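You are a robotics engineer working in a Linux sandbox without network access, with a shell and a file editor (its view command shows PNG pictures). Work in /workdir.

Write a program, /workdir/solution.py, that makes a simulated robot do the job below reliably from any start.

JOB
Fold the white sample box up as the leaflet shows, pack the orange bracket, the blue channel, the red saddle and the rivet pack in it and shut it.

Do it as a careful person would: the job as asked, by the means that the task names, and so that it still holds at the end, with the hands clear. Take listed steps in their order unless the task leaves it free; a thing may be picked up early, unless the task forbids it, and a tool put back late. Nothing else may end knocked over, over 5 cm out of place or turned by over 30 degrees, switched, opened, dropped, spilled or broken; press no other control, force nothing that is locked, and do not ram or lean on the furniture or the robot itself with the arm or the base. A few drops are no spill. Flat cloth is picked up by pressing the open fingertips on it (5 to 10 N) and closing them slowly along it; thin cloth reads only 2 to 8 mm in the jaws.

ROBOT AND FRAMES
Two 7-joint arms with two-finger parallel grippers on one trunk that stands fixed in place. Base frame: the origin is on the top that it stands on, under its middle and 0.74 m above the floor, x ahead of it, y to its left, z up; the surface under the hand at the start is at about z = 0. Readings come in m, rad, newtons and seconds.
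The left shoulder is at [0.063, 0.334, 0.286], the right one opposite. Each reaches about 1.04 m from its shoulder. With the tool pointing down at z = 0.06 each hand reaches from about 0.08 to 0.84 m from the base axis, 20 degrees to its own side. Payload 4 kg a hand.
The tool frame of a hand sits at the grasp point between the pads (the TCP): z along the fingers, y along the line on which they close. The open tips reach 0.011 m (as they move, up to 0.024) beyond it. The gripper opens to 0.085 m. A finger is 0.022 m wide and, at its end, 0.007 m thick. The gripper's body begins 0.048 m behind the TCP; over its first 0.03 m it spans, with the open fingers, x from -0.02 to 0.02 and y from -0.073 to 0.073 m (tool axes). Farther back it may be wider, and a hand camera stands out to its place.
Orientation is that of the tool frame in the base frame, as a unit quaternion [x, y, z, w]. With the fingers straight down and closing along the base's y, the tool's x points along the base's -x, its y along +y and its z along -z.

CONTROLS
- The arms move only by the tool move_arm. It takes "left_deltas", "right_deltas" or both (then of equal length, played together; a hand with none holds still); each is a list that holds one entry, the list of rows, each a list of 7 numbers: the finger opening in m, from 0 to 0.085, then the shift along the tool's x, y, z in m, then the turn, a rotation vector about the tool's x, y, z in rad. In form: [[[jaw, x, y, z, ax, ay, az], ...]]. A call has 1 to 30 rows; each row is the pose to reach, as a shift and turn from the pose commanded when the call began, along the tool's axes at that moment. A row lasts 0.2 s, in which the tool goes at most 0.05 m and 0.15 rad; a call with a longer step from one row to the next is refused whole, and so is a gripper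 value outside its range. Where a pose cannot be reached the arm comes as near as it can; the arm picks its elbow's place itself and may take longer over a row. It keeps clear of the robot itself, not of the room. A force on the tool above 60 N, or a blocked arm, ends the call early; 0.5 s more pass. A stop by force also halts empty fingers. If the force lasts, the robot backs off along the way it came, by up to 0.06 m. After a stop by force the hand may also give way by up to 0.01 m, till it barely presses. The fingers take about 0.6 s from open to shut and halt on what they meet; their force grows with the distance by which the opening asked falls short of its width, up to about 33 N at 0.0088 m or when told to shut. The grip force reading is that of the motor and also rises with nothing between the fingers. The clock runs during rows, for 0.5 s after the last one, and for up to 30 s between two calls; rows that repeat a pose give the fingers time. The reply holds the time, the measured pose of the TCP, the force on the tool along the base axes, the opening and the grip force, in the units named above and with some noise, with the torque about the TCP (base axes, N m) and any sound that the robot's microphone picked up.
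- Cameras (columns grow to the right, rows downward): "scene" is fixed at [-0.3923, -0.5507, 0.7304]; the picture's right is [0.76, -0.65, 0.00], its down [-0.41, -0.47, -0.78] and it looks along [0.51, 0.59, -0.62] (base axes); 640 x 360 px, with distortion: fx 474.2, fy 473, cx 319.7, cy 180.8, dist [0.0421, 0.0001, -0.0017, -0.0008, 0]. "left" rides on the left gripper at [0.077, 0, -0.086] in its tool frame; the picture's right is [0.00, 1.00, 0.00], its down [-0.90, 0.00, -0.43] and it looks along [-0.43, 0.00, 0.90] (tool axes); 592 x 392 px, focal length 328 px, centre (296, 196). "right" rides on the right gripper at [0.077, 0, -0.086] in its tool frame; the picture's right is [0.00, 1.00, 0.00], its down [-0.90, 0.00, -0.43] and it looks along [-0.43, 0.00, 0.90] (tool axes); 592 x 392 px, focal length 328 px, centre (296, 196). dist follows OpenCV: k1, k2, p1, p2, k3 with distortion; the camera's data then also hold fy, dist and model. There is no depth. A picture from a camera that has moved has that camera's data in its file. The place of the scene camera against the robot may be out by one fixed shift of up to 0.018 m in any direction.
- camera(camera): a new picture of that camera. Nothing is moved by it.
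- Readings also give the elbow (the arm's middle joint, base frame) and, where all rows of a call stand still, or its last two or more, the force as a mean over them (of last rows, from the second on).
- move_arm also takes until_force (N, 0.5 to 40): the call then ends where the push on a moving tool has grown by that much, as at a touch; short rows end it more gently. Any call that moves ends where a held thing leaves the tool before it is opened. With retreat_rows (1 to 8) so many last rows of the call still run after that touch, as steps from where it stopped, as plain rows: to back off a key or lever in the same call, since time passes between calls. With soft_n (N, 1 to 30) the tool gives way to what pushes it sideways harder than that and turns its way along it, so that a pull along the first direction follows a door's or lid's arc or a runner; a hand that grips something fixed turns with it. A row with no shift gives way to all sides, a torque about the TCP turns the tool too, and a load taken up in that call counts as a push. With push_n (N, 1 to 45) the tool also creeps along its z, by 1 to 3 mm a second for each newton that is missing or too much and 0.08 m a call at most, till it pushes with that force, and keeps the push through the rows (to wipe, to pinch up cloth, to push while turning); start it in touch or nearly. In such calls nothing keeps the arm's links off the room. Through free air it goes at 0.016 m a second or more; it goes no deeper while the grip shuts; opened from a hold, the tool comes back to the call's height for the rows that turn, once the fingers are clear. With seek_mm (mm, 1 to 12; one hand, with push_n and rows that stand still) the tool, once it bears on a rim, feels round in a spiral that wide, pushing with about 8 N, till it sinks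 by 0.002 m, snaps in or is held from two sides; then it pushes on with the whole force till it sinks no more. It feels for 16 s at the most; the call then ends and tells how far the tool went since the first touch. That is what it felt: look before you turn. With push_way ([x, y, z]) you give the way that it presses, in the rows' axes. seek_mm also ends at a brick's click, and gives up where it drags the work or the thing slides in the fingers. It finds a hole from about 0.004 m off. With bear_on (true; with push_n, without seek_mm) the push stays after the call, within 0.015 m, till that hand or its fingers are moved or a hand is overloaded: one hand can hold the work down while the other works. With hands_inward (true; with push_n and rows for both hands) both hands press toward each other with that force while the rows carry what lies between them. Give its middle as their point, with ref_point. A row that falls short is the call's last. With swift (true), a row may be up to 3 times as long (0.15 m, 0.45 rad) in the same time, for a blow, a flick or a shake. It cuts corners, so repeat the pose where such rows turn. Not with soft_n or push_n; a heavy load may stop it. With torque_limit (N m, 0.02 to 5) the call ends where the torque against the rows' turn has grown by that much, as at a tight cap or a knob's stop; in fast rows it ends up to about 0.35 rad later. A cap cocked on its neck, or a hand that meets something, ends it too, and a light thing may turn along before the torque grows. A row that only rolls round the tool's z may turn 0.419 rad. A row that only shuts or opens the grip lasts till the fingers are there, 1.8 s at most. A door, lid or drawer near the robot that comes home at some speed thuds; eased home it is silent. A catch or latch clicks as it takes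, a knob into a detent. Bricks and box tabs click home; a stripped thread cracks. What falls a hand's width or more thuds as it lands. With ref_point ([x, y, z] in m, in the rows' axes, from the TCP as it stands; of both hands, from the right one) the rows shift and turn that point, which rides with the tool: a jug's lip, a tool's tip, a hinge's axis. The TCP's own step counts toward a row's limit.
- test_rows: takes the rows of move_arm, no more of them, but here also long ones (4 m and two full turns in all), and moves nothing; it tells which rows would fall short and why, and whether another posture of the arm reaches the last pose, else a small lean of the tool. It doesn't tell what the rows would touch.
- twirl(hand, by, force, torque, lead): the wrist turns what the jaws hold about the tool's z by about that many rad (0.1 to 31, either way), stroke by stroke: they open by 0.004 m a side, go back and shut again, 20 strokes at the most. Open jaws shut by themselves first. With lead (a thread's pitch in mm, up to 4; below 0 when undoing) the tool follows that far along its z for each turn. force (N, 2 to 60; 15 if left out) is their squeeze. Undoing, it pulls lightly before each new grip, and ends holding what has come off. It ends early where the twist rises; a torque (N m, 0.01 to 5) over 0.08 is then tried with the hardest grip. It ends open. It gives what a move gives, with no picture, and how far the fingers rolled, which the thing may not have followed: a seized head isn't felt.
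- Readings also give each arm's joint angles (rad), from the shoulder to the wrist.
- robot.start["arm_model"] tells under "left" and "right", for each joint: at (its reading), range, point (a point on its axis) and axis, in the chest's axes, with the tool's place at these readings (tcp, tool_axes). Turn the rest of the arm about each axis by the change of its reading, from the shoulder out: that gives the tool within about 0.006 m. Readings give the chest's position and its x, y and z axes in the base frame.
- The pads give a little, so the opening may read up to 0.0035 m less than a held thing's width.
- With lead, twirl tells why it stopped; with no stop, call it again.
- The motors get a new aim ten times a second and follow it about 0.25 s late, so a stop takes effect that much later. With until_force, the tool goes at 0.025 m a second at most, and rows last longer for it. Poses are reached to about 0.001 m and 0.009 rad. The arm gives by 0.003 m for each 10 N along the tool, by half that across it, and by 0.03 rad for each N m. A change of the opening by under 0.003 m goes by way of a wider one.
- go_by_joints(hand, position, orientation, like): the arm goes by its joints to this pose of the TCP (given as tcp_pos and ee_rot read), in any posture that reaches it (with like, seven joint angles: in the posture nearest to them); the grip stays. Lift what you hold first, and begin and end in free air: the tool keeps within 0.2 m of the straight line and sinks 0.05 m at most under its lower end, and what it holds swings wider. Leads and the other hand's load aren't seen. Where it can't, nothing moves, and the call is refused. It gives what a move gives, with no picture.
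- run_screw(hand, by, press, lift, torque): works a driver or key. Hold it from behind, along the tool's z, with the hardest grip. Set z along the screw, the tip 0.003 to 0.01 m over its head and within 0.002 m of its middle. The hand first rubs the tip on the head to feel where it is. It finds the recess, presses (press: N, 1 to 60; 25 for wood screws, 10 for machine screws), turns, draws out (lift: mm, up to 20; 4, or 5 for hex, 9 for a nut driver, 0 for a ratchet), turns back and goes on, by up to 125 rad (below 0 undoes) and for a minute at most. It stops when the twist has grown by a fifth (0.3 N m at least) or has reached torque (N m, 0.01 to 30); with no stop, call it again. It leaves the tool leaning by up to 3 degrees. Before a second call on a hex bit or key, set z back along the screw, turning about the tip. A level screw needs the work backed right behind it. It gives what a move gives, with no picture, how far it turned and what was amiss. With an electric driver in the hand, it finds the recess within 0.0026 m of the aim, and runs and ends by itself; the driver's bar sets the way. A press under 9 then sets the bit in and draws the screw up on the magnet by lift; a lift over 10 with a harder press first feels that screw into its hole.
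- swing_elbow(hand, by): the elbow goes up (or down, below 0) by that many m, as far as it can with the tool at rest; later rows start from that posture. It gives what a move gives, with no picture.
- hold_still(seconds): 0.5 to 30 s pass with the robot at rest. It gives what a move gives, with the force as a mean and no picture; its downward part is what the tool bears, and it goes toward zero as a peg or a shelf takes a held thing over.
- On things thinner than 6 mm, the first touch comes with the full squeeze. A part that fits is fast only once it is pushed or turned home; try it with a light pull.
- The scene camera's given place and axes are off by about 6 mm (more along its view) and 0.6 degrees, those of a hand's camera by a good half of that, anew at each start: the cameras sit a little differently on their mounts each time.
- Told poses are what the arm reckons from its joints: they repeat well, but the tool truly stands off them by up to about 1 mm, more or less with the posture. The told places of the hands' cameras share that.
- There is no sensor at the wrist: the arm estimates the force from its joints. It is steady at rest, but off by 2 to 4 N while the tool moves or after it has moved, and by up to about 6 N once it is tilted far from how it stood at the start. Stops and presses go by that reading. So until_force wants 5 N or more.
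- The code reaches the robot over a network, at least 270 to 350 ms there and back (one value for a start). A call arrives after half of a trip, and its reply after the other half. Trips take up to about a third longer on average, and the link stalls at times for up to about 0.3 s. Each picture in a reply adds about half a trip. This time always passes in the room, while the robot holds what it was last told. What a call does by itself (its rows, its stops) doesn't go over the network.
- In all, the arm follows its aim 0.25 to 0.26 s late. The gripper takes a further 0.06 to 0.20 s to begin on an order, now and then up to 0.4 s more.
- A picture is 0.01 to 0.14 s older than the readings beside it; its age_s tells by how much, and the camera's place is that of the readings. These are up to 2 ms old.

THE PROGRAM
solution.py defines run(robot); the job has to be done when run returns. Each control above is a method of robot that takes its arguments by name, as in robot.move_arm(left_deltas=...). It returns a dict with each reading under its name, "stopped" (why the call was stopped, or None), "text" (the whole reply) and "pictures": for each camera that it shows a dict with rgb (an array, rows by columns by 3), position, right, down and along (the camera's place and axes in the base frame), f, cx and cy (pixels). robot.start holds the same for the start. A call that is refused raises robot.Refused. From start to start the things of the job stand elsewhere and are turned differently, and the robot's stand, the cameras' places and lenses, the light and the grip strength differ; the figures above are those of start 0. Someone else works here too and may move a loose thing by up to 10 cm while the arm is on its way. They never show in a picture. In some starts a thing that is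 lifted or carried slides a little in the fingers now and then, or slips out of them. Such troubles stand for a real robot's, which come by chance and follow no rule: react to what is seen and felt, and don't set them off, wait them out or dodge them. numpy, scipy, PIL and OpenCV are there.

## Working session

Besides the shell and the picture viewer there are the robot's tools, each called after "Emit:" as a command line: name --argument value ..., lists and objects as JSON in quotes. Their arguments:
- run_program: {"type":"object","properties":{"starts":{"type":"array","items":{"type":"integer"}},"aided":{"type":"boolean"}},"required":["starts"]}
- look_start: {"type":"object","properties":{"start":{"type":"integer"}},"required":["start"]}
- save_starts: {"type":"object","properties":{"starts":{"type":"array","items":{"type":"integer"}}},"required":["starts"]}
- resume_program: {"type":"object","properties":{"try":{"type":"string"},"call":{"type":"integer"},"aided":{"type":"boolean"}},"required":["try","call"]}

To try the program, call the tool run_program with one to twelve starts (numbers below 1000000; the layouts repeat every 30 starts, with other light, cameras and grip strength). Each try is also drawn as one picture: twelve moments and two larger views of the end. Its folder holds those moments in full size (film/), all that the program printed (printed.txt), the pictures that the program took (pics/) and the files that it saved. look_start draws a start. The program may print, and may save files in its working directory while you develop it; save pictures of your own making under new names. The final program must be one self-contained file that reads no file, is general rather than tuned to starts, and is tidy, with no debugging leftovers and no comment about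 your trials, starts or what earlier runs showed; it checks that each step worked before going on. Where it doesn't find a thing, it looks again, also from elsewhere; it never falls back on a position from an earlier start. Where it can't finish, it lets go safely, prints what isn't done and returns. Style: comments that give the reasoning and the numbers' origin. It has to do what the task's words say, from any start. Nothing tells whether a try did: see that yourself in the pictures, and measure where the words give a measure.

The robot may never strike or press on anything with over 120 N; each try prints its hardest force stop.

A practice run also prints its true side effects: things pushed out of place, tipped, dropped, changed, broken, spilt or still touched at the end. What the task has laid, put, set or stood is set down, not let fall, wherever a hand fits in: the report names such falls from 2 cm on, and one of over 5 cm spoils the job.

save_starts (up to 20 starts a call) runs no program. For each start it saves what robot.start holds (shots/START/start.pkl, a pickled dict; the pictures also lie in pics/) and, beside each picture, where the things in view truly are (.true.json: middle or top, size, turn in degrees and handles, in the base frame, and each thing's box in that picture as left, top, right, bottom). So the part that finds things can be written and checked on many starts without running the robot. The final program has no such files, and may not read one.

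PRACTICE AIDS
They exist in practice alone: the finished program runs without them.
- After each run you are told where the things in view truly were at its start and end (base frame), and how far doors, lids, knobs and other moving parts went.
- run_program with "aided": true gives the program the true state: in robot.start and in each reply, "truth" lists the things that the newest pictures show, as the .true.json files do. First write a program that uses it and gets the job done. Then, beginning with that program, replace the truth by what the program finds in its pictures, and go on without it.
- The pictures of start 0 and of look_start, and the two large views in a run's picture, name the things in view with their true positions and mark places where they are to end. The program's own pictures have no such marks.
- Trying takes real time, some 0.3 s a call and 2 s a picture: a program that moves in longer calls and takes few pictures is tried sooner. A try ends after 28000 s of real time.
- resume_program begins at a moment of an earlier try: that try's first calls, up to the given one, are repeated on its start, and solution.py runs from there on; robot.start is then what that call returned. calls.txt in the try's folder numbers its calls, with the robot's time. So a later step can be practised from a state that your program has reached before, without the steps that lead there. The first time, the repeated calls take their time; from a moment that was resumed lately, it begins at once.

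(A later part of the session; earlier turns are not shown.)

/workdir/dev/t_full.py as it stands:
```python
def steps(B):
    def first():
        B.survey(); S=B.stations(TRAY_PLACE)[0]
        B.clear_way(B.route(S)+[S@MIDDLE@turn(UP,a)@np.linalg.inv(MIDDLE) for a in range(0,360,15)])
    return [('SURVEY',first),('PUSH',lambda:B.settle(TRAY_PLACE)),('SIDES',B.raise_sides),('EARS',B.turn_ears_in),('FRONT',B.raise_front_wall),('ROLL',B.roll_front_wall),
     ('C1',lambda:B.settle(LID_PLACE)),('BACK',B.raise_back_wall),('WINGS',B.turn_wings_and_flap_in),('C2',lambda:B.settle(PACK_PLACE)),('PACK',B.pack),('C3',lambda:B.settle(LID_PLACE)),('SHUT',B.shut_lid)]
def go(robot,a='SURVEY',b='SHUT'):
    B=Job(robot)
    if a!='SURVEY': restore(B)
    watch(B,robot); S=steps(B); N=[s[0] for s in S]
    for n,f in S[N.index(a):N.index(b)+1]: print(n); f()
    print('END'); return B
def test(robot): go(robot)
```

Emit:
run_program --starts '[0,3,12,13,15]' --aided true

```text
start 0: the program ran to its end; ended at 1031 s after 335 calls; force stops 0; side effects: none; picture: runs/062_start0/film.png
truly, at the start (base frame, m): white sample box middle [0.117, -0.159, 0.002], turned -102.0 degrees; orange bracket middle [0.004, 0.17, 0.014], turned 27.0 degrees; white sample box inside top [0.118, -0.159, 0.003], turned -102.0 degrees; blue channel middle [0.179, 0.088, 0.012], turned -112.0 degrees; red saddle middle [0.191, -0.323, 0.012], turned 115.0 degrees; rivet pack middle [0.395, 0.046, 0.012], turned -180.0 degrees; leaflet middle [0.485, -0.218, 0.133], turned -98.0 degrees; white sample box lid flap middle [0.334, -0.204, 0.002], turned to 0.0 degrees (shut 90.0, open 0.0); white sample box left lid wing middle [0.29, -0.086, 0.002], turned to 0.0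 degrees (shut 90.0, open 0.0); white sample box right lid wing middle [0.247, -0.294, 0.002], turned to 0.0 degrees (shut 90.0, open 0.0); white sample box lid middle [0.266, -0.19, 0.002], turned to -0.0 degrees (shut 90.0, open 0.0); white sample box left back ear middle [0.217, -0.061, 0.002], turned to 0.0 degrees (shut 90.0, open 0.0); white sample box back wall middle [0.194, -0.175, 0.002], turned to -0.0 degrees (shut 90.0, open 0.0); white sample box left side middle [0.14, -0.045, 0.002], turned to 0.0 degrees (shut 90.0, open 0.0); duct tape middle [0.54, 0.37, 0.024], turned -90.0 degrees; white sample box right side middle [0.093, -0.273, 0.002], turned to 0.0 degrees (shut 90.0, open 0.0)
truly, at the end (base frame, m): white sample box middle [0.21, -0.006, 0.002], turned 90.0 degrees; orange bracket middle [0.18, 0.292, 0.014], turned 94.0 degrees; white sample box inside top [0.208, -0.006, 0.003], turned 90.0 degrees; blue channel middle [0.277, 0.26, 0.012], turned -111.0 degrees; red saddle middle [0.181, -0.412, 0.012], turned 45.0 degrees; rivet pack middle [0.372, 0.195, 0.012], turned 178.0 degrees; white sample box inner wall middle [0.305, -0.005, 0.053], turned to 28.7 degrees (shut 90.0, open 0.0); leaflet middle [0.485, -0.218, 0.133], turned -98.0 degrees; white sample box left front ear middle [0.267, -0.08, 0.023], turned to 89.2 degrees (shut 90.0, open 0.0); white sample box right front ear middle [0.266, 0.069, 0.024], turned to 88.5 degrees (shut 90.0, open 0.0); white sample box left side middle [0.211, -0.104, 0.021], turned to 84.2 degrees (shut 90.0, open 0.0); white sample box right side middle [0.21, 0.093, 0.021], turned to 83.2 degrees (shut 90.0, open 0.0); white sample box wall top middle [0.299, -0.005, 0.032], turned to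 4.8 degrees (shut 90.0, open 0.0); white sample box left back ear middle [0.155, -0.082, 0.023], turned to 89.3 degrees (shut 90.0, open 0.0); white sample box right back ear middle [0.154, 0.07, 0.023], turned to 90.0 degrees (shut 90.0, open 0.0)
truly, parts that move: white sample box lid flap turns from 90 (shut) to 0 (open) degrees: 0 at the start, 0 to 0 on the way, 0 at the end; white sample box left lid wing turns from 90 (shut) to 0 (open) degrees: 0 at the start, -0.1 to 0.1 on the way, 0.1 at the end; white sample box right lid wing turns from 90 (shut) to 0 (open) degrees: 0 at the start, 0 to 0.1 on the way, 0 at the end; white sample box lid turns from 90 (shut) to 0 (open) degrees: -0 at the start, -0 to 0.4 on the way, 0.1 at the end; white sample box left back ear turns from 90 (shut) to 0 (open) degrees: 0 at the start, -35.8 to 157.1 on the way, 89.3 at the end; white sample box back wall turns from 90 (shut) to 0 (open) degrees: -0 at the start, -0 to 0.6 on the way, 0.1 at the end; white sample box left side turns from 90 (shut) to 0 (open) degrees: 0 at the start, 0 to 148.4 on the way, 84.2 at the end; white sample box right side turns from 90 (shut) to 0 (open) degrees: 0 at the start, 0 to 147.3 on the way, 83.2 at the end

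start 3: the program ran to its end; ended at 1715 s after 560 calls; force stops 1, the hardest at 64 N; side effects: none; picture: runs/062_start3/film.png
truly, at the start (base frame, m): white sample box middle [0.256, -0.02, 0.002], turned 83.0 degrees; orange bracket middle [0.185, -0.377, 0.014], turned -85.0 degrees; white sample box inside top [0.254, -0.02, 0.003], turned 83.0 degrees; blue channel middle [0.055, -0.24, 0.012], turned -4.0 degrees; red saddle middle [0.157, 0.201, 0.012], turned -139.0 degrees; rivet pack middle [0.337, -0.237, 0.012], turned 158.0 degrees; white sample box inner wall middle [0.379, -0.036, 0.002], turned to 0.0 degrees (shut 90.0, open 0.0); white sample box wall top middle [0.357, -0.033, 0.002], turned to -0.0 degrees (shut 90.0, open 0.0); white sample box front wall middle [0.334, -0.03, 0.002], turned to -0.0 degrees (shut 90.0, open 0.0); white sample box right front ear middle [0.35, 0.085, 0.002], turned to 0.0 degrees (shut 90.0, open 0.0); white sample box left front ear middle [0.32, -0.145, 0.002], turned to 0.0 degrees (shut 90.0, open 0.0); white sample box right side middle [0.271, 0.095, 0.002], turned to 0.0 degrees (shut 90.0, open 0.0); white sample box left side middle [0.241, -0.135, 0.002], turned to 0.0 degrees (shut 90.0, open 0.0); white sample box back wall middle [0.178, -0.01, 0.002], turned to -0.0 degrees (shut 90.0, open 0.0); white sample box right back ear middle [0.193, 0.105, 0.002], turned to 0.0 degrees (shut 90.0, open 0.0); white sample box left back ear middle [0.163, -0.125, 0.002], turned to 0.0 degrees (shut 90.0, open 0.0)
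truly, at the end (base frame, m): white sample box middle [0.236, -0.093, 0.002], turned -1.0 degrees; orange bracket middle [0.177, -0.087, 0.017], turned -92.0 degrees; white sample box inside top [0.236, -0.091, 0.003], turned -1.0 degrees; blue channel middle [0.256, -0.091, 0.015], turned 89.0 degrees; red saddle middle [0.299, -0.09, 0.015], turned 180.0 degrees; rivet pack middle [0.216, -0.089, 0.015], turned -91.0 degrees; white sample box lid flap middle [0.238, 0.053, 0.136], turned to 6.0 degrees (shut 90.0, open 0.0); white sample box right lid wing middle [0.332, 0.009, 0.082], turned to 78.9 degrees (shut 90.0, open 0.0); white sample box lid middle [0.237, 0.022, 0.074], turned to 24.0 degrees (shut 90.0, open 0.0); white sample box wall top middle [0.235, -0.149, 0.041], turned to 85.8 degrees (shut 90.0, open 0.0); white sample box left lid wing middle [0.145, 0.012, 0.082], turned to 88.9 degrees (shut 90.0, open 0.0); white sample box inner wall middle [0.235, -0.145, 0.022], turned to 93.1 degrees (shut 90.0, open 0.0); white sample box front wall middle [0.235, -0.152, 0.021], turned to 89.2 degrees (shut 90.0, open 0.0); white sample box right side middle [0.333, -0.094, 0.021], turned to 88.6 degrees (shut 90.0, open 0.0); white sample box right back ear middle [0.311, -0.037, 0.021], turned to 85.3 degrees (shut 90.0, open 0.0); white sample box left side middle [0.139, -0.091, 0.021], turned to 88.6 degrees (shut 90.0, open 0.0)
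truly, parts that move: white sample box inner wall turns from 90 (shut) to 0 (open) degrees: 0 at the start, -0.2 to 125.2 on the way, 93.1 at the end; white sample box wall top turns from 90 (shut) to 0 (open) degrees: -0 at the start, -0.4 to 88.9 on the way, 85.8 at the end; white sample box front wall turns from 90 (shut) to 0 (open) degrees: -0 at the start, -0 to 90.7 on the way, 89.2 at the end; white sample box right front ear turns from 90 (shut) to 0 (open) degrees: 0 at the start, -37.7 to 155.2 on the way, 89.5 at the end; white sample box left front ear turns from 90 (shut) to 0 (open) degrees: 0 at the start, -41.5 to 149.1 on the way, 89.5 at the end; white sample box right side turns from 90 (shut) to 0 (open) degrees: 0 at the start, 0 to 148 on the way, 88.6 at the end; white sample box left side turns from 90 (shut) to 0 (open) degrees: 0 at the start, 0 to 149.5 on the way, 88.6 at the end; white sample box back wall turns from 90 (shut) to 0 (open) degrees: -0 at the start, -0.5 to 91.2 on the way, 38.3 at the end

start 12: the program ran to its end; ended at 1075 s after 336 calls; force stops 0; side effects: none; picture: runs/062_start12/film.png
truly, at the start (base frame, m): white sample box middle [0.161, 0.087, 0.002], turned 112.0 degrees; orange bracket middle [0.193, -0.174, 0.014], turned -133.0 degrees; white sample box inside top [0.159, 0.087, 0.003], turned 112.0 degrees; blue channel middle [0.102, -0.129, 0.012], turned -164.0 degrees; red saddle middle [0.208, 0.344, 0.012], turned -96.0 degrees; rivet pack middle [0.028, -0.234, 0.012], turned -53.0 degrees; white sample box inner wall middle [0.276, 0.134, 0.002], turned to 0.0 degrees (shut 90.0, open 0.0); white sample box left front ear middle [0.278, 0.01, 0.002], turned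 to 0.0 degrees (shut 90.0, open 0.0); white sample box wall top middle [0.255, 0.125, 0.002], turned to -0.0 degrees (shut 90.0, open 0.0); white sample box right front ear middle [0.191, 0.225, 0.002], turned to 0.0 degrees (shut 90.0, open 0.0); white sample box front wall middle [0.234, 0.117, 0.002], turned to -0.0 degrees (shut 90.0, open 0.0); white sample box left side middle [0.204, -0.02, 0.002], turned to 0.0 degrees (shut 90.0, open 0.0)
truly, at the end (base frame, m): white sample box middle [0.23, -0.06, 0.002], turned 0.0 degrees; orange bracket middle [0.179, -0.381, 0.014], turned -63.0 degrees; white sample box inside top [0.23, -0.058, 0.003], turned 0.0 degrees; blue channel middle [0.212, -0.284, 0.012], turned -169.0 degrees; red saddle middle [0.208, 0.344, 0.012], turned -96.0 degrees; rivet pack middle [0.028, -0.234, 0.012], turned -53.0 degrees; white sample box wall top middle [0.23, -0.116, 0.041], turned to 86.4 degrees (shut 90.0, open 0.0); white sample box inner wall middle [0.23, -0.112, 0.022], turned to 92.5 degrees (shut 90.0, open 0.0); white sample box front wall middle [0.23, -0.119, 0.021], turned to 89.2 degrees (shut 90.0, open 0.0); white sample box right side middle [0.326, -0.06, 0.021], turned to 89.5 degrees (shut 90.0, open 0.0); white sample box lid flap middle [0.23, 0.162, 0.002], turned to -0.0 degrees (shut 90.0, open 0.0); white sample box lid middle [0.23, 0.093, 0.002], turned to 0.1 degrees (shut 90.0, open 0.0); white sample box right back ear middle [0.304, -0.004, 0.021], turned to 90.0 degrees (shut 90.0, open 0.0)
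truly, parts that move: white sample box inner wall turns from 90 (shut) to 0 (open) degrees: 0 at the start, -0.1 to 125.9 on the way, 92.5 at the end; white sample box left front ear turns from 90 (shut) to 0 (open) degrees: 0 at the start, -35.8 to 149.1 on the way, 89.5 at the end; white sample box wall top turns from 90 (shut) to 0 (open) degrees: -0 at the start, -0.1 to 88.5 on the way, 86.4 at the end; white sample box right front ear turns from 90 (shut) to 0 (open) degrees: 0 at the start, -33.2 to 155.3 on the way, 89.5 at the end; white sample box front wall turns from 90 (shut) to 0 (open) degrees: -0 at the start, -0.1 to 90.7 on the way, 89.2 at the end; white sample box left side turns from 90 (shut) to 0 (open) degrees: 0 at the start, 0 to 148.1 on the way, 88.8 at the end; white sample box back wall turns from 90 (shut) to 0 (open) degrees: -0 at the start, -0.6 to 0.2 on the way, 0 at the end; white sample box lid turns from 90 (shut) to 0 (open) degrees: -0 at the start, -0 to 0.3 on the way, 0.1 at the end

start 13: the program ran to its end; ended at 828 s after 252 calls; force stops 1, the hardest at 60 N; side effects: none; picture: runs/062_start13/film.png
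truly, at the start (base frame, m): white sample box middle [0.126, 0.162, 0.002], turned -100.0 degrees; orange bracket middle [0.198, 0.414, 0.014], turned 155.0 degrees; white sample box inside top [0.128, 0.162, 0.003], turned -100.0 degrees; blue channel middle [0.366, 0.438, 0.012], turned 152.0 degrees; red saddle middle [0.11, -0.024, 0.012], turned -12.0 degrees; rivet pack middle [0.183, 0.541, 0.012], turned -50.0 degrees; leaflet middle [0.496, 0.138, 0.133], turned -85.0 degrees; duct tape middle [0.54, 0.67, 0.024], turned -90.0 degrees; white sample box lid flap middle [0.344, 0.123, 0.002], turned to 0.0 degrees (shut 90.0, open 0.0); white sample box right lid wing middle [0.26, 0.031, 0.002], turned to 0.0 degrees (shut 90.0, open 0.0); white sample box lid middle [0.276, 0.136, 0.002], turned to -0.0 degrees (shut 90.0, open 0.0); white sample box right back ear middle [0.183, 0.035, 0.002], turned to 0.0 degrees (shut 90.0, open 0.0); white sample box back wall middle [0.204, 0.149, 0.002], turned to -0.0 degrees (shut 90.0, open 0.0); white sample box left lid wing middle [0.297, 0.24, 0.002], turned to 0.0 degrees (shut 90.0, open 0.0); white sample box left back ear middle [0.223, 0.263, 0.002], turned to 0.0 degrees (shut 90.0, open 0.0); white sample box right side middle [0.106, 0.048, 0.002], turned to 0.0 degrees (shut 90.0, open 0.0)
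truly, at the end (base frame, m): white sample box middle [0.229, -0.002, 0.002], turned 90.0 degrees; orange bracket middle [0.198, 0.414, 0.014], turned 155.0 degrees; white sample box inside top [0.227, -0.002, 0.003], turned 90.0 degrees; blue channel middle [0.366, 0.438, 0.012], turned 152.0 degrees; red saddle middle [0.216, -0.285, 0.012], turned -20.0 degrees; rivet pack middle [0.183, 0.541, 0.012], turned -50.0 degrees; leaflet middle [0.496, 0.138, 0.133], turned -85.0 degrees; white sample box right front ear middle [0.307, 0.105, 0.02], turned to -22.2 degrees (shut 90.0, open 0.0); white sample box left front ear middle [0.307, -0.109, 0.02], turned to -19.6 degrees (shut 90.0, open 0.0); white sample box left side middle [0.229, -0.101, 0.021], turned to 84.0 degrees (shut 90.0, open 0.0); white sample box right side middle [0.228, 0.096, 0.021], turned to 85.7 degrees (shut 90.0, open 0.0); white sample box right back ear middle [0.152, 0.104, 0.02], turned to -22.2 degrees (shut 90.0, open 0.0); white sample box left back ear middle [0.152, -0.108, 0.02], turned to -19.7 degrees (shut 90.0, open 0.0)
truly, parts that move: white sample box lid flap turns from 90 (shut) to 0 (open) degrees: 0 at the start, 0 to 0.2 on the way, 0 at the end; white sample box right lid wing turns from 90 (shut) to 0 (open) degrees: 0 at the start, 0 to 0.1 on the way, 0.1 at the end; white sample box lid turns from 90 (shut) to 0 (open) degrees: -0 at the start, -0.2 to 0.1 on the way, 0 at the end; white sample box right back ear turns from 90 (shut) to 0 (open) degrees: 0 at the start, -22.2 to 0.1 on the way, -22.2 at the end; white sample box back wall turns from 90 (shut) to 0 (open) degrees: -0 at the start, -0.1 to 0.2 on the way, 0 at the end; white sample box left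 lid wing turns from 90 (shut) to 0 (open) degrees: 0 at the start, -0.2 to 0.1 on the way, -0 at the end; white sample box left back ear turns from 90 (shut) to 0 (open) degrees: 0 at the start, -40.6 to 0.2 on the way, -19.7 at the end; white sample box right side turns from 90 (shut) to 0 (open) degrees: 0 at the start, -0.1 to 139.6 on the way, 85.7 at the end

start 15: the program ran to its end; ended at 1034 s after 334 calls; force stops 0; side effects: none; picture: runs/062_start15/film.png
truly, at the start (base frame, m): white sample box middle [0.101, -0.171, 0.002], turned 157.0 degrees; orange bracket middle [0.415, 0.139, 0.014], turned 71.0 degrees; white sample box inside top [0.101, -0.172, 0.003], turned 157.0 degrees; red saddle middle [0.176, -0.368, 0.012], turned -13.0 degrees; rivet pack middle [0.211, 0.147, 0.012], turned 24.0 degrees; leaflet middle [0.452, -0.193, 0.133], turned -76.0 degrees; duct tape middle [0.54, 0.37, 0.024], turned -90.0 degrees; white sample box inner wall middle [0.149, -0.056, 0.002], turned to 0.0 degrees (shut 90.0, open 0.0); white sample box left front ear middle [0.239, -0.142, 0.002], turned to 0.0 degrees (shut 90.0, open 0.0); white sample box wall top middle [0.141, -0.077, 0.002], turned to -0.0 degrees (shut 90.0, open 0.0)
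truly, at the end (base frame, m): white sample box middle [0.154, 0.031, 0.002], turned 115.0 degrees; orange bracket middle [0.415, 0.139, 0.014], turned 71.0 degrees; white sample box inside top [0.152, 0.03, 0.003], turned 115.0 degrees; blue channel middle [0.243, 0.324, 0.012], turned 101.0 degrees; red saddle middle [0.211, -0.38, 0.012], turned -13.0 degrees; rivet pack middle [0.373, 0.259, 0.012], turned 22.0 degrees; leaflet middle [0.452, -0.193, 0.133], turned -76.0 degrees; white sample box right front ear middle [0.181, 0.158, 0.02], turned to -10.6 degrees (shut 90.0, open 0.0); white sample box left side middle [0.196, -0.058, 0.021], turned to 83.2 degrees (shut 90.0, open 0.0); white sample box left front ear middle [0.271, -0.032, 0.02], turned to -19.2 degrees (shut 90.0, open 0.0); white sample box inner wall middle [0.266, 0.084, 0.002], turned to 0.0 degrees (shut 90.0, open 0.0); white sample box left back ear middle [0.13, -0.098, 0.02], turned to -19.2 degrees (shut 90.0, open 0.0); white sample box wall top middle [0.246, 0.074, 0.002], turned to -0.0 degrees (shut 90.0, open 0.0)
truly, parts that move: white sample box inner wall turns from 90 (shut) to 0 (open) degrees: 0 at the start, -0.2 to 0.2 on the way, 0 at the end; white sample box left front ear turns from 90 (shut) to 0 (open) degrees: 0 at the start, -33.5 to 0.1 on the way, -19.2 at the end; white sample box wall top turns from 90 (shut) to 0 (open) degrees: -0 at the start, -0.2 to -0 on the way, -0 at the end; white sample box left side turns from 90 (shut) to 0 (open) degrees: 0 at the start, -0.1 to 148.4 on the way, 83.2 at the end; white sample box left back ear turns from 90 (shut) to 0 (open) degrees: 0 at the start, -33.4 to 0.3 on the way, -19.2 at the end; white sample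 box front wall turns from 90 (shut) to 0 (open) degrees: -0 at the start, -0.1 to 0.2 on the way, 0.1 at the end; white sample box left lid wing turns from 90 (shut) to 0 (open) degrees: 0 at the start, 0 to 0 on the way, 0 at the end; white sample box back wall turns from 90 (shut) to 0 (open) degrees: -0 at the start, -0 to 0.1 on the way, 0.1 at the end
```

```bash
cd /workdir; cut -c1-200 runs/062_start3/log.txt | sed -n '/^C1/,$p'
```

```text
C1
#246 t700 box 207,5,-180 s0.73 e+0.3-0.5+0.1
#254 t719 box 229,-61,90 s0.81 e-0.1+0.5-0.2
BACK
#267 t769 BOX SOUGHT 229,-61,90 s0.78 e-0.5+0.6+0.1
#271 t784 box 228,-60,90 s0.70 e+0.2+1.0-0.2
#280 t814 box 229,-62,90 s0.82 tilt45 e-1.1-0.7+0.3 BW=46/0
WINGS
#284 t832 box 228,-62,90 s0.79 tilt45 e-0.3+0.7-0.0
#294 t862 box 228,-62,90 s0.79 tilt45 e+0.6+0.5-0.2 BW=46/45 LW=62/84
   plan r ease 0.51 w0 h5
#298 t872 box 228,-62,90 s0.78 tilt45 e-0.3+0.4-0.2
#307 t897 box 228,-62,90 s0.82 tilt45 e-0.4+0.4-0.2 LW=89/89
#311 t907 box 229,-63,90 s0.76 tilt45 e-0.6-0.7-0.2
#321 t936 box 229,-62,90 s0.76 tilt45 e-0.8-0.6+0.3 RW=84/83
#326 t953 box 227,-61,90 s0.89 tilt45 e+0.4+1.3-0.5
   press r 34 [4.4, -8.6, 27.9]
#335 t976 box 231,-62,91 s0.91 tilt45 e+1.3-0.8+0.6 FL=38/39
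#339 t986 box 230,-62,91 s0.78 tilt45 e+1.2+1.0-0.2
#343 t993 box 229,-66,91 s0.78 e-2.7+1.3-0.0
C2
#346 t997 box 230,-63,91 s0.80 e+0.1+0.1+0.4 BW=46/43
#354 t1013 box 248,0,0 s0.80 e-0.9+0.0+0.2
PACK
   plan l ease 0.07 w65 hNone
#359 t1025 blu 54,-242,-5 e[-1,-2] -1 
   [363 move_arm] stopped in row 12 (left hand): the held thing left the tool; the commanded pose is now the measured one
Broke off a try: stopped in row 12 (left hand): the held thing left the tool; the commanded pose is now the measured one
   holds False 0.06 0.0483
#376 t1077 blu SOUGHT 64,-242,-5 e[-1,0] 1 
#378 t1077 box 247,0,0 s0.74 e-2.4-0.2+0.0
   plan l ease 0.30 w52 hNone
#382 t1092 blu 65,-245,-6 e[0,-3] 0 
#391 t1115 blu 250,-25,180 e[0,-5] -0 
#402 t1156 BOX SOUGHT 248,0,0 s0.80 e-0.6-0.3+0.2
#405 t1166 ora 182,-377,-84 e[-3,0] 1 
#414 t1190 ora 252,67,-180 e[0,7] 1 
#416 t1190 box 248,1,0 s0.73 e-0.5+0.3-0.0
#420 t1200 riv 336,-237,160 e[-1,0] 2 
   [425 move_arm] stopped in row 16 (right hand): the force on the tool changed by as much as was asked; the commanded pose now lies on the row's line,as far along as the tool got
#429 t1222 riv 252,23,-180 e[0,3] 0 
#431 t1222 box 248,0,0 s0.74 e-1.3-0.2-0.0
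#436 t1237 red 243,262,-50 e[-1,1] -1 
   [441 move_arm] stopped in row 18 (right hand): the force on the tool changed by as much as was asked; the commanded pose now lies on the row's line,as far along as the tool got
#445 t1260 red 251,-60,2 e[-1,3] 2 
#457 t1298 BOX SOUGHT 248,1,0 s0.78 e-0.9+0.1+0.0
C3
#460 t1304 box 248,0,0 s0.78 e-1.0-0.1-0.0
#468 t1320 box 230,-57,90 s0.79 e+0.8-0.1+0.3
SHUT
   plan l ease 0.58 w2 h1
   TRAVEL cost 65
#473 t1342 box 229,-56,90 s0.73 e+1.9+1.0-0.2
  (478) swung BW=91 LID=46 FL=-8 LW=89 [-2.0, -1.0, 2.0] l e[0.2,-0.5,0.8] F[3,1,3] r e[-0.5,-0.7,5.3] F[-2,-2,14]
  (482) 60 BW=91 LID=46 FL=-8 LW=89 [-8.0, -2.0, 1.0] l e[-0.0,-0.8,7.5] F[6,2,19] r e[0.5,0.2,-0.6] F[1,-2,-1]
  (485) bent BW=91 LID=46 FL=-8 LW=89 [-9.0, -2.0, 1.0] l e[-0.5,-1.2,7.2] F[5,1,18] r e[0.4,-0.5,2.3] F[0,-2,6]
   [488 move_arm] stopped in row 7 (left hand): the force on the tool passed its limit at 64 N (the readings are from after the stop); the commanded pose is now the measured one
Broke off a try: stopped in row 7 (left hand): the force on the tool passed its limit at 64 N (the readings are from after the stop); the commanded pose is now the measured one
#500 t1421 BOX SOUGHT 235,-95,89 s0.76 e-2.7+0.6-0.5 LID=13/24 FL=13/6 RW=84/79
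   plan l ease 0.50 w2 h1
#512 t1493 BOX SOUGHT 235,-95,89 s0.76 e-2.6+0.6-0.4
   plan l ease 0.51 w2 h1
#524 t1548 BOX SOUGHT 235,-96,89 s0.77 e-2.9+0.5-0.4
   plan l ease 0.50 w2 h1
#536 t1604 BOX SOUGHT 235,-95,89 s0.77 e-2.7+0.5-0.4
   plan l ease 0.51 w2 h1
#548 t1659 BOX SOUGHT 235,-96,89 s0.77 e-2.8+0.5-0.4
   plan l ease 0.50 w2 h1
#560 t1714 BOX SOUGHT 235,-95,89 s0.76 e-2.8+1.0-0.5
Traceback (most recent call last):
  File "solution.py",line 1716,in run
  File "solution.py",line 1796,in test
  File "solution.py",line 1794,in go
  File "solution.py",line 1647,in shut_lid
  File "solution.py",line 1443,in take_up
<run_path>.Trouble: the box does not stay in its place
```

```bash
cd /workdir && for s in 0 13 15; do echo == $s; cut -c1-160 runs/062_start$s/log.txt | sed -n '/^PUSH/,$p' | sed 's/ box / /; s/ t[0-9]* / /; s/  File "solution.py",line [0-9]*,in//' | tr '\n' ';' | sed 's/ e[-+][-+.0-9]*//g'; echo; done; echo == 12; sed -n '/^FRONT/,$p' runs/062_start12/log.txt | cut -c1-120 | grep -v File; echo == 3;  sed -n '/^FRONT/,/^C1/p' runs/062_start3/log.txt | cut -c1-120
```

```text
== 0
== 13
== 15
== 12
FRONT
#163 t462 box 231,-5,-180 s0.96 e-1.1-0.4-0.3
#173 t491 box 230,-6,-180 s0.78 e-0.9+0.3-0.2 FW=34/46 WT=2/1 IW=24/1
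ROLL
#179 t515 box 231,-7,-180 s0.75 e-0.9+1.5-0.2
   press l 25 [-7.0, -0.8, 17.0]
#187 t541 box 230,-7,-180 s0.72 e-0.7+1.4-0.6 FW=13/40 WT=40/6 IW=182/35
   plan r ease 0.51 w0 h20
#201 t596 BOX SOUGHT 226,-7,-180 s0.68 e+2.9+1.2-0.1
   plan r ease 0.51 w0 h20
#215 t662 BOX SOUGHT 226,-7,-180 s0.69 e+2.7+1.3-0.1
   plan r ease 0.51 w0 h20
#220 t689 box 230,-7,-180 s0.70 e-0.5+1.3-0.2
   press l 28 [-6.5, -1.8, 19.5]
#237 t731 box 230,-6,-180 s0.98 e-0.4+0.5-0.2 FW=31/32 WT=4/5 IW=37/33
   plan r ease 0.51 w0 h20
#244 t758 box 229,-7,-179 s0.80 e+0.0+1.1+0.3
   press l 28 [-6.5, 0.4, 21.0]
   [255 move_arm] heard: click,click
#262 t804 box 231,-6,-179 s0.82 e-1.7+0.0-0.0 FW=90/89 WT=90/86 IW=90/92 LS=90/89 RS=90/89 LF=90/90 RF=90/90
C1
#267 t821 box 229,-5,-180 s0.71 e-0.4-0.4-0.2
#275 t839 box 230,-60,90 s0.84 e-0.2+0.3-0.3
BACK
#288 t888 BOX SOUGHT 228,-61,90 s0.80 e-1.1+1.8-0.6
#300 t934 BOX SOUGHT 228,-61,89 s0.78 e-1.3+2.4-0.8
#312 t981 BOX SOUGHT 229,-61,90 s0.76 e-1.1+1.3-0.5
#324 t1027 BOX SOUGHT 228,-61,89 s0.76 e-1.3+1.9-0.7
#336 t1073 BOX SOUGHT 228,-61,89 s0.77 e-1.3+2.2-0.7
Traceback (most recent call last):
<run_path>.Trouble: the box does not stay in its place

== 3
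FRONT
#146 t433 box 210,3,180 s0.93 e+0.1+0.6+0.2
#156 t463 box 209,4,180 s0.92 e-0.2-0.0+0.2 FW=2/0 IW=-5/0
#160 t468 box 210,3,180 s0.95 e-0.5+0.3+0.2
#170 t498 box 209,3,179 s0.80 e+0.2+1.1-0.5 FW=32/46 WT=2/1 IW=28/1
#174 t503 box 208,3,179 s0.76 e+0.4+1.1-0.5
#182 t526 box 208,3,180 s0.77 e-0.3+1.0+0.1 FW=36/49 IW=26/1
ROLL
   plan r ease 0.22 w0 h5
#186 t534 box 208,4,-180 s0.73 e-0.3+0.3+0.4
   press l 28 [-4.2, 1.6, 20.9]
#204 t579 box 208,5,-180 s0.94 e-0.2+0.4+0.2 FW=39/38 WT=0/0 IW=-1/0
   plan r ease 0.55 w0 h20
#210 t598 box 208,5,-180 s0.90 e-0.2+0.6+0.2
#218 t624 box 207,4,-180 s0.83 e+0.5+0.7+0.1 WT=4/4 IW=38/39
   plan r ease 0.22 w0 h5
#223 t635 box 208,4,-180 s0.84 e+0.2+0.7+0.2
   press l 28 [-4.8, 0.7, 21.7]
   [234 move_arm] heard: click,click
#241 t681 box 209,4,-180 s0.73 e-2.0+0.6+0.4 FW=90/89 WT=90/87 IW=90/92 LS=90/89 RS=90/89 LF=90/90 RB=90/85 RF=90/90
C1
```

```bash
cd /workdir && wc -l dev/src/*.py && cat dev/src/10_head.py dev/src/30_rig.py
```

```text
   97 dev/src/10_head.py
  137 dev/src/20_arm.py
  231 dev/src/30_rig.py
  133 dev/src/40_box.py
  184 dev/src/45_sight.py
  101 dev/src/47_parts.py
  156 dev/src/50_strokes.py
  353 dev/src/55_bench.py
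  282 dev/src/60_job.py
 1674 total
"""Folds the white sample box as its leaflet shows, packs the four parts and shuts it."""
import collections
import contextlib
import functools
import itertools

import cv2
import numpy as np
from scipy.ndimage import map_coordinates
from scipy.optimize import least_squares, nnls
from scipy.sparse.csgraph import dijkstra
from scipy.spatial.transform import Rotation

HANDS = ("left", "right")
UP = np.array([0.0, 0.0, 1.0])
MM = 0.001


class Trouble(Exception):
    """A step did not go as planned; the text says what is amiss."""


@contextlib.contextmanager
def attempt():
    """Cuts a stretch of work short at a trouble; the check that follows it decides how to go on."""
    try:
        yield
    except Trouble as why:
        print("Broke off a try:", why)


# ---------------------------------------------------------------- geometry

def unit(v):
    v = np.asarray(v, float)
    return v / np.linalg.norm(v, axis=-1, keepdims=True)


def sind(degrees):
    return np.sin(np.radians(degrees))


def cosd(degrees):
    return np.cos(np.radians(degrees))


def wrap(angle, period=360):
    """The angle nearest to zero that is the same but for whole periods."""
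    return (angle + period / 2) % period - period / 2


def pose(place=(0, 0, 0), axes=np.eye(3)):
    out = np.eye(4)
    out[:3, :3], out[:3, 3] = axes, place
    return out


def turn(axis, degrees, about=(0, 0, 0)):
    """The rigid motion that turns about a line."""
    axes = Rotation.from_rotvec(unit(axis) * np.radians(degrees)).as_matrix()
    return pose(about - axes @ np.asarray(about, float), axes)


def on_table(x, y, degrees):
    return pose((x, y, 0)) @ turn(UP, degrees)


def heading(frame):
    return np.degrees(np.arctan2(frame[1, 0], frame[0, 0]))


def apply(frame, points):
    return np.asarray(points, float) @ frame[:3, :3].T + frame[:3, 3]


def moved(frame, balls):
    return np.column_stack([apply(frame, balls[:, :3]), balls[:, 3]])


def apart(a, b):
    """How much two frames on the table differ, in m; a turn counts as at 0.1 m from their origin."""
    return np.linalg.norm(a[:2, 3] - b[:2, 3]) + 0.1 * np.linalg.norm(a[:2, 0] - b[:2, 0])


def raised(frame, height):
    return pose(UP * height) @ frame


def between(a, b, step, step_rad):
    """Evenly spaced poses after a up to b, none farther apart than the given steps."""
    spin = Rotation.from_matrix(a[:3, :3].T @ b[:3, :3]).as_rotvec()
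    shift = b[:3, 3] - a[:3, 3]
    n = int(max(np.linalg.norm(shift) / step, np.linalg.norm(spin) / step_rad)) + 1
    return [pose(a[:3, 3] + shift * k / n, a[:3, :3] @ Rotation.from_rotvec(spin * k / n).as_matrix())
            for k in range(1, n + 1)]


# ---------------------------------------------------------------- moving the hands

FAST, EASY, SLOW = 0.045, 0.012, 0.003      # m per row of 0.2 s
AMPLE = 0.03                                # m of room round an arm that needs no more thought

Plan = collections.namedtuple("Plan", "score ease hand work help goals")


def other(hand):
    return HANDS[1 - HANDS.index(hand)]


class Rig:
    """Moves the hands through poses given in the base frame."""

    def __init__(self, robot):
        self.robot = robot
        self.now = robot.start
        chest = np.array(robot.start["chest position"])
        self.arms = {h: Arm(robot.start["arm_model"][h], chest) for h in HANDS}
        self.aim = {h: self.tool(h) for h in HANDS}
        self.jaw = {h: float(np.clip(self.width(h), 0, OPEN)) for h in HANDS}
        self.room = np.array([[0.0, 0.0, -9.0, 0.0]])      # balls for what stands on the table
        self.mounts = {h: np.zeros(6) for h in HANDS}      # how each camera sits off its told pose
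        self.clicks = 0                                    # heard so far
        # Out of the way: before its own shoulder, or so high that the other arm passes under it.
        self.rests = {h: [self.goal(h, (0.36, 0.2, 0.28), hand_axes(0)), self.goal(h, (0.4, 0.36, 0.24), hand_axes(0)),
                          self.goal(h, (0.45, 0.5, 0.45), hand_axes(0, (-8, 0)))] for h in HANDS}

    def tool(self, hand):
        return pose(self.now[hand + "_tcp_pos"], Rotation.from_quat(self.now[hand + "_ee_rot"]).as_matrix())

    def joints(self, hand):
        return np.array(self.now[hand + "_joint angles"])

    def force(self, hand):
        return np.array(self.now[hand + "_ft_force"])

    def width(self, hand):
        return self.now[hand + "_width"]

    def wait(self, seconds):
        self.now = self.robot.hold_still(seconds=seconds)

    def play(self, paths, **options):
        """Runs rows of (pose, jaw), a list for each moving hand; tells whether a touch ended them."""
        count = max(len(path) for path in paths.values())
        paths = {h: path + path[-1:] * (count - len(path)) for h, path in paths.items()}
        first = 0
        while first < count:
            rows = {h: self.rows(h, path[first:first + 30]) for h, path in paths.items()}
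            n = min(len(r) for r in rows.values())
            self.now = self.robot.move_arm(**{h + "_deltas": [r[:n]] for h, r in rows.items()}, **options)
            self.clicks += self.now["text"].count("click")
            first += n
            for h, path in paths.items():
                self.aim[h], self.jaw[h] = path[first - 1]
            short = "out of reach" in self.now["text"]
            if short or self.now["stopped"]:
                # The robot then counts its next rows from where the hand has got to.
                for h in paths:
                    self.aim[h] = self.tool(h)
                if short or "until_force" not in options:
                    raise Trouble(self.now["stopped"] or "a pose is out of reach")
                return True
        return False

    def rows(self, hand, path):
        """The first part of a path as rows, as far as a rotation vector tells its turn clearly."""
        rows = []
        for tool, jaw in path:
            step = np.linalg.inv(self.aim[hand]) @ tool
            spin = Rotation.from_matrix(step[:3, :3]).as_rotvec()
            if np.linalg.norm(spin) > 2.9:
                break
            rows.append([float(jaw), *step[:3, 3].tolist(), *spin.tolist()])
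        return rows

    def path(self, hand, stroke):
        """Rows through a stroke: a list of (pose, jaw, m per row)."""
        rows, last, last_jaw = [], self.aim[hand], self.jaw[hand]
        for tool, jaw, pace in stroke:
            leg = between(last, tool, pace, min(0.14, pace * 15))
            rows += zip(leg, np.linspace(last_jaw, jaw, len(leg) + 1)[1:])
            last, last_jaw = tool, jaw
        return rows

    def move(self, hand, stroke, **options):
        return self.play({hand: self.path(hand, stroke)}, **options)

    def grip(self, hand, jaw):
        self.play({hand: [(self.aim[hand], jaw)] * 3})

    def leave(self, hands, height):
        """Lets go and draws hands back along their fingers, one after the other."""
        for hand in hands:
            if self.width(hand) > self.jaw[hand] + 0.001:      # it still grips something
                self.grip(hand, min(self.width(hand) + 0.016, OPEN))
            self.move(hand, [(hover(self.aim[hand], height), self.jaw[hand], 2 * EASY)])

    def press(self, hand, touch, newtons):
        """Presses the shut fingertips on something. The arm gives 0.3 to 0.45 mm for each newton."""
        self.move(hand, [(hover(touch, touch[2, 3] - 0.022), 0, 2 * EASY)])
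        free, depth, push = self.force(hand)[2], 0.0, 0.0
        for give in (0.42 * MM, 0.3 * MM, 0.3 * MM):
            if push < 0.8 * newtons - 2:
                depth += (newtons - push) * give
                self.move(hand, [(raised(touch, -depth), 0, SLOW)])
                push = self.force(hand)[2] - free

    def clearance(self, hand, balls):
        """The room between an arm and the mast, the arms' feet and what stands around."""
        fixed = np.vstack([MAST_BALLS, self.arms[other(hand)].foot, self.room])
        return np.minimum(gap(balls, fixed), gap(balls[..., :len(HAND_BALLS), :], self.arms[hand].foot))

    def rate(self, hand, runs):
        """Rates equally long runs of poses: for each its ease, its postures and the arm's balls in them.

        Ease is 0 at the very limit and 1 with 0.4 rad to the joints' ends and 30 mm of room.
        """
        arm, runs = self.arms[hand], np.asarray(runs)
        q = arm.postures(runs.reshape(-1, 4, 4)).reshape(-1, *runs.shape[:2], 7)
        ease = np.minimum(arm.leeway(q).min(2) / 0.4, 1)
        ease[np.abs(np.diff(q, axis=2)).max((2, 3), initial=0) > 3] = -1      # a joint would pass its end
        best = (ease - np.abs(arm.SWIVELS)[:, None] / 500).argmax(0), np.arange(len(runs))
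        ease, balls = ease[best], arm.balls(q[best])
        for k in np.flatnonzero(ease > 0):
            ease[k] = min(ease[k], self.clearance(hand, balls[k]).min() / AMPLE)
        return ease, q[best], balls

    def goal(self, hand, place, axes):
        """A pose and its posture; the place is given for the left hand and mirrored for the right."""
        tool = tip_at(np.multiply(place, [1, np.sign(self.arms[hand].shoulder[1]), 1]), axes)
        return tool, self.rate(hand, [[tool]])[1][0, 0]

    def plan_one(self, runs, liking=0.0, hands=HANDS):
        """The best run and hand for it; the other hand makes room if it has to."""
        plans = []
        for hand in hands:
            ease, q, balls = self.rate(hand, runs)
            idle = other(hand)
            for cost, goal in enumerate([None, *self.rests[idle]]):
                room = gap(balls, self.arms[idle].balls(goal[1] if goal else self.joints(idle))).min(1)
                both = np.minimum(ease, room / AMPLE - 0.3)
                score = both + np.where(both > 0, liking, -9) - 0.03 * cost
                k = score.argmax()
                goals = {hand: (runs[k][0], q[k, 0]), **({idle: goal} if goal else {})}
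                plans.append(Plan(score[k], both[k], hand, k, None, goals))
        return max(plans, key=lambda plan: plan.score)

    def plan_two(self, works, helps, liking):
        """The best pair of runs, one for each hand; liking has a row for each work and a column for each help.

        The helping hand leaves its first pose first and comes to its last pose last.
        """
        plans, steps = [], np.arange(len(works[0]))
        for hand in HANDS:
            (ease, q, balls), (ease2, q2, balls2) = self.rate(hand, works), self.rate(other(hand), helps)
            rows, columns = (np.argsort(-e - np.where(e > 0, liking.max(axis), -9), kind="stable")[:120]
                             for e, axis in ((ease, 1), (ease2, 0)))
            balls2 = balls2[columns][:, [0, 1, *steps[1:-1], -2, -1]]
            for i in rows:
                room = gap(balls[i, [0, *steps, -1]], balls2).min(1)
                both = np.minimum(np.minimum(ease[i], ease2[columns]), room / AMPLE)
                uncrossed = (works[i][1, 1, 3] - helps[columns, 1, 1, 3]) * self.arms[hand].shoulder[1]
                score = both + np.where(both > 0, liking[i, columns] + np.minimum(6 * uncrossed, 0), -9)
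                j = columns[score.argmax()]
                goals = {hand: (works[i][0], q[i, 0]), other(hand): (helps[j][0], q2[j, 0])}
                plans.append(Plan(score.max(), both[score.argmax()], hand, i, j, goals))
        return max(plans, key=lambda plan: plan.score)

    def way_costs(self, hand, stops, floor):
        """What it costs a hand to go from each of its stops to each, for each stop of the other hand.

        A move costs more the farther the joints turn, and much more with less than 25 mm of room.
        """
        q, beside = (np.array([posture for _, posture in stops[h]]) for h in (hand, other(hand)))
        still, costs = self.arms[other(hand)].balls(beside)[:, None], np.zeros((len(q), len(q), len(beside)))
        for i, j in itertools.combinations(range(len(q)), 2):
            balls = self.arms[hand].balls(np.linspace(q[i], q[j], 24))
            room = min(self.clearance(hand, balls).min(), (balls[..., 2] - balls[..., 3]).min() - floor, 0.025)
            room = np.minimum(room, gap(balls, still).min(1))
            costs[i, j] = costs[j, i] = 1 + np.abs(q[i] - q[j]).max() + ((0.025 - room) / 0.005) ** 2
        return costs

    def travel(self, goals, floor):
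        """Takes empty hands, shut, to their (pose, posture) above the height floor, by the cheapest stops."""
        if any(self.jaw.values()):
            self.play({h: [(self.aim[h], 0)] * 2 for h in HANDS})
        stops = {}
        for hand in HANDS:
            here = self.aim[hand], self.joints(hand)
            ends = [here, goals.get(hand, here)]
            above = [raised(tool, 0.18) for tool, _ in ends]
            ease, q, _ = self.rate(hand, np.array(above)[:, None])
            stops[hand] = ends + self.rests[hand] + [(above[k], q[k, 0]) for k in np.flatnonzero(ease > 0.1)]
        left, right = (self.way_costs(hand, stops, floor) for hand in HANDS)
        n, m = len(left), len(right)
        graph = np.einsum("ijk,kl->ikjl", left, np.eye(m)) + np.einsum("kli,ij->ikjl", right, np.eye(n))
        at, end = 0, m * ("left" in goals) + ("right" in goals)
        onward = dijkstra(graph.reshape(n * m, n * m), indices=end, return_predecessors=True)[1]
        while at != end:
            for hand, old, new in zip(HANDS, divmod(at, m), divmod(onward[at], m)):
                if new != old:
                    self.jump(hand, *stops[hand][new])
            at = onward[at]

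    def jump(self, hand, tool, like, splits=2):
        """Goes by the joints to a pose in free air; that also makes the aim exactly known."""
        try:
            self.now = self.robot.go_by_joints(hand=hand, position=tool[:3, 3].tolist(), like=like.tolist(),
                                               orientation=Rotation.from_matrix(tool[:3, :3]).as_quat().tolist())
        except self.robot.Refused as why:
            if not splits:
                raise Trouble(f"the {hand} arm finds no way: {why}") from None
            # A long way bulges more than the robot allows; its halves bulge a quarter as much.
            midway = (self.joints(hand) + like) / 2
            self.jump(hand, self.arms[hand].tool(midway), midway, splits - 1)
            self.jump(hand, tool, like, splits - 1)
        self.aim[hand] = self.tool(hand) if self.now["stopped"] else tool
        if self.now["stopped"]:
            raise Trouble(self.now["stopped"])

    def look(self, hand):
        """A picture from a hand's camera."""
        body = [MAST_BALLS, self.arms[hand].balls(self.joints(hand))[len(HAND_BALLS):],
                self.arms[other(hand)].balls(self.joints(other(hand)))] + [arm.foot for arm in self.arms.values()]
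        picture = self.robot.camera(camera=hand)["pictures"][hand]
        return View(hand, picture, self.mounts, self.tool(hand), self.width(hand), np.vstack(body))
```

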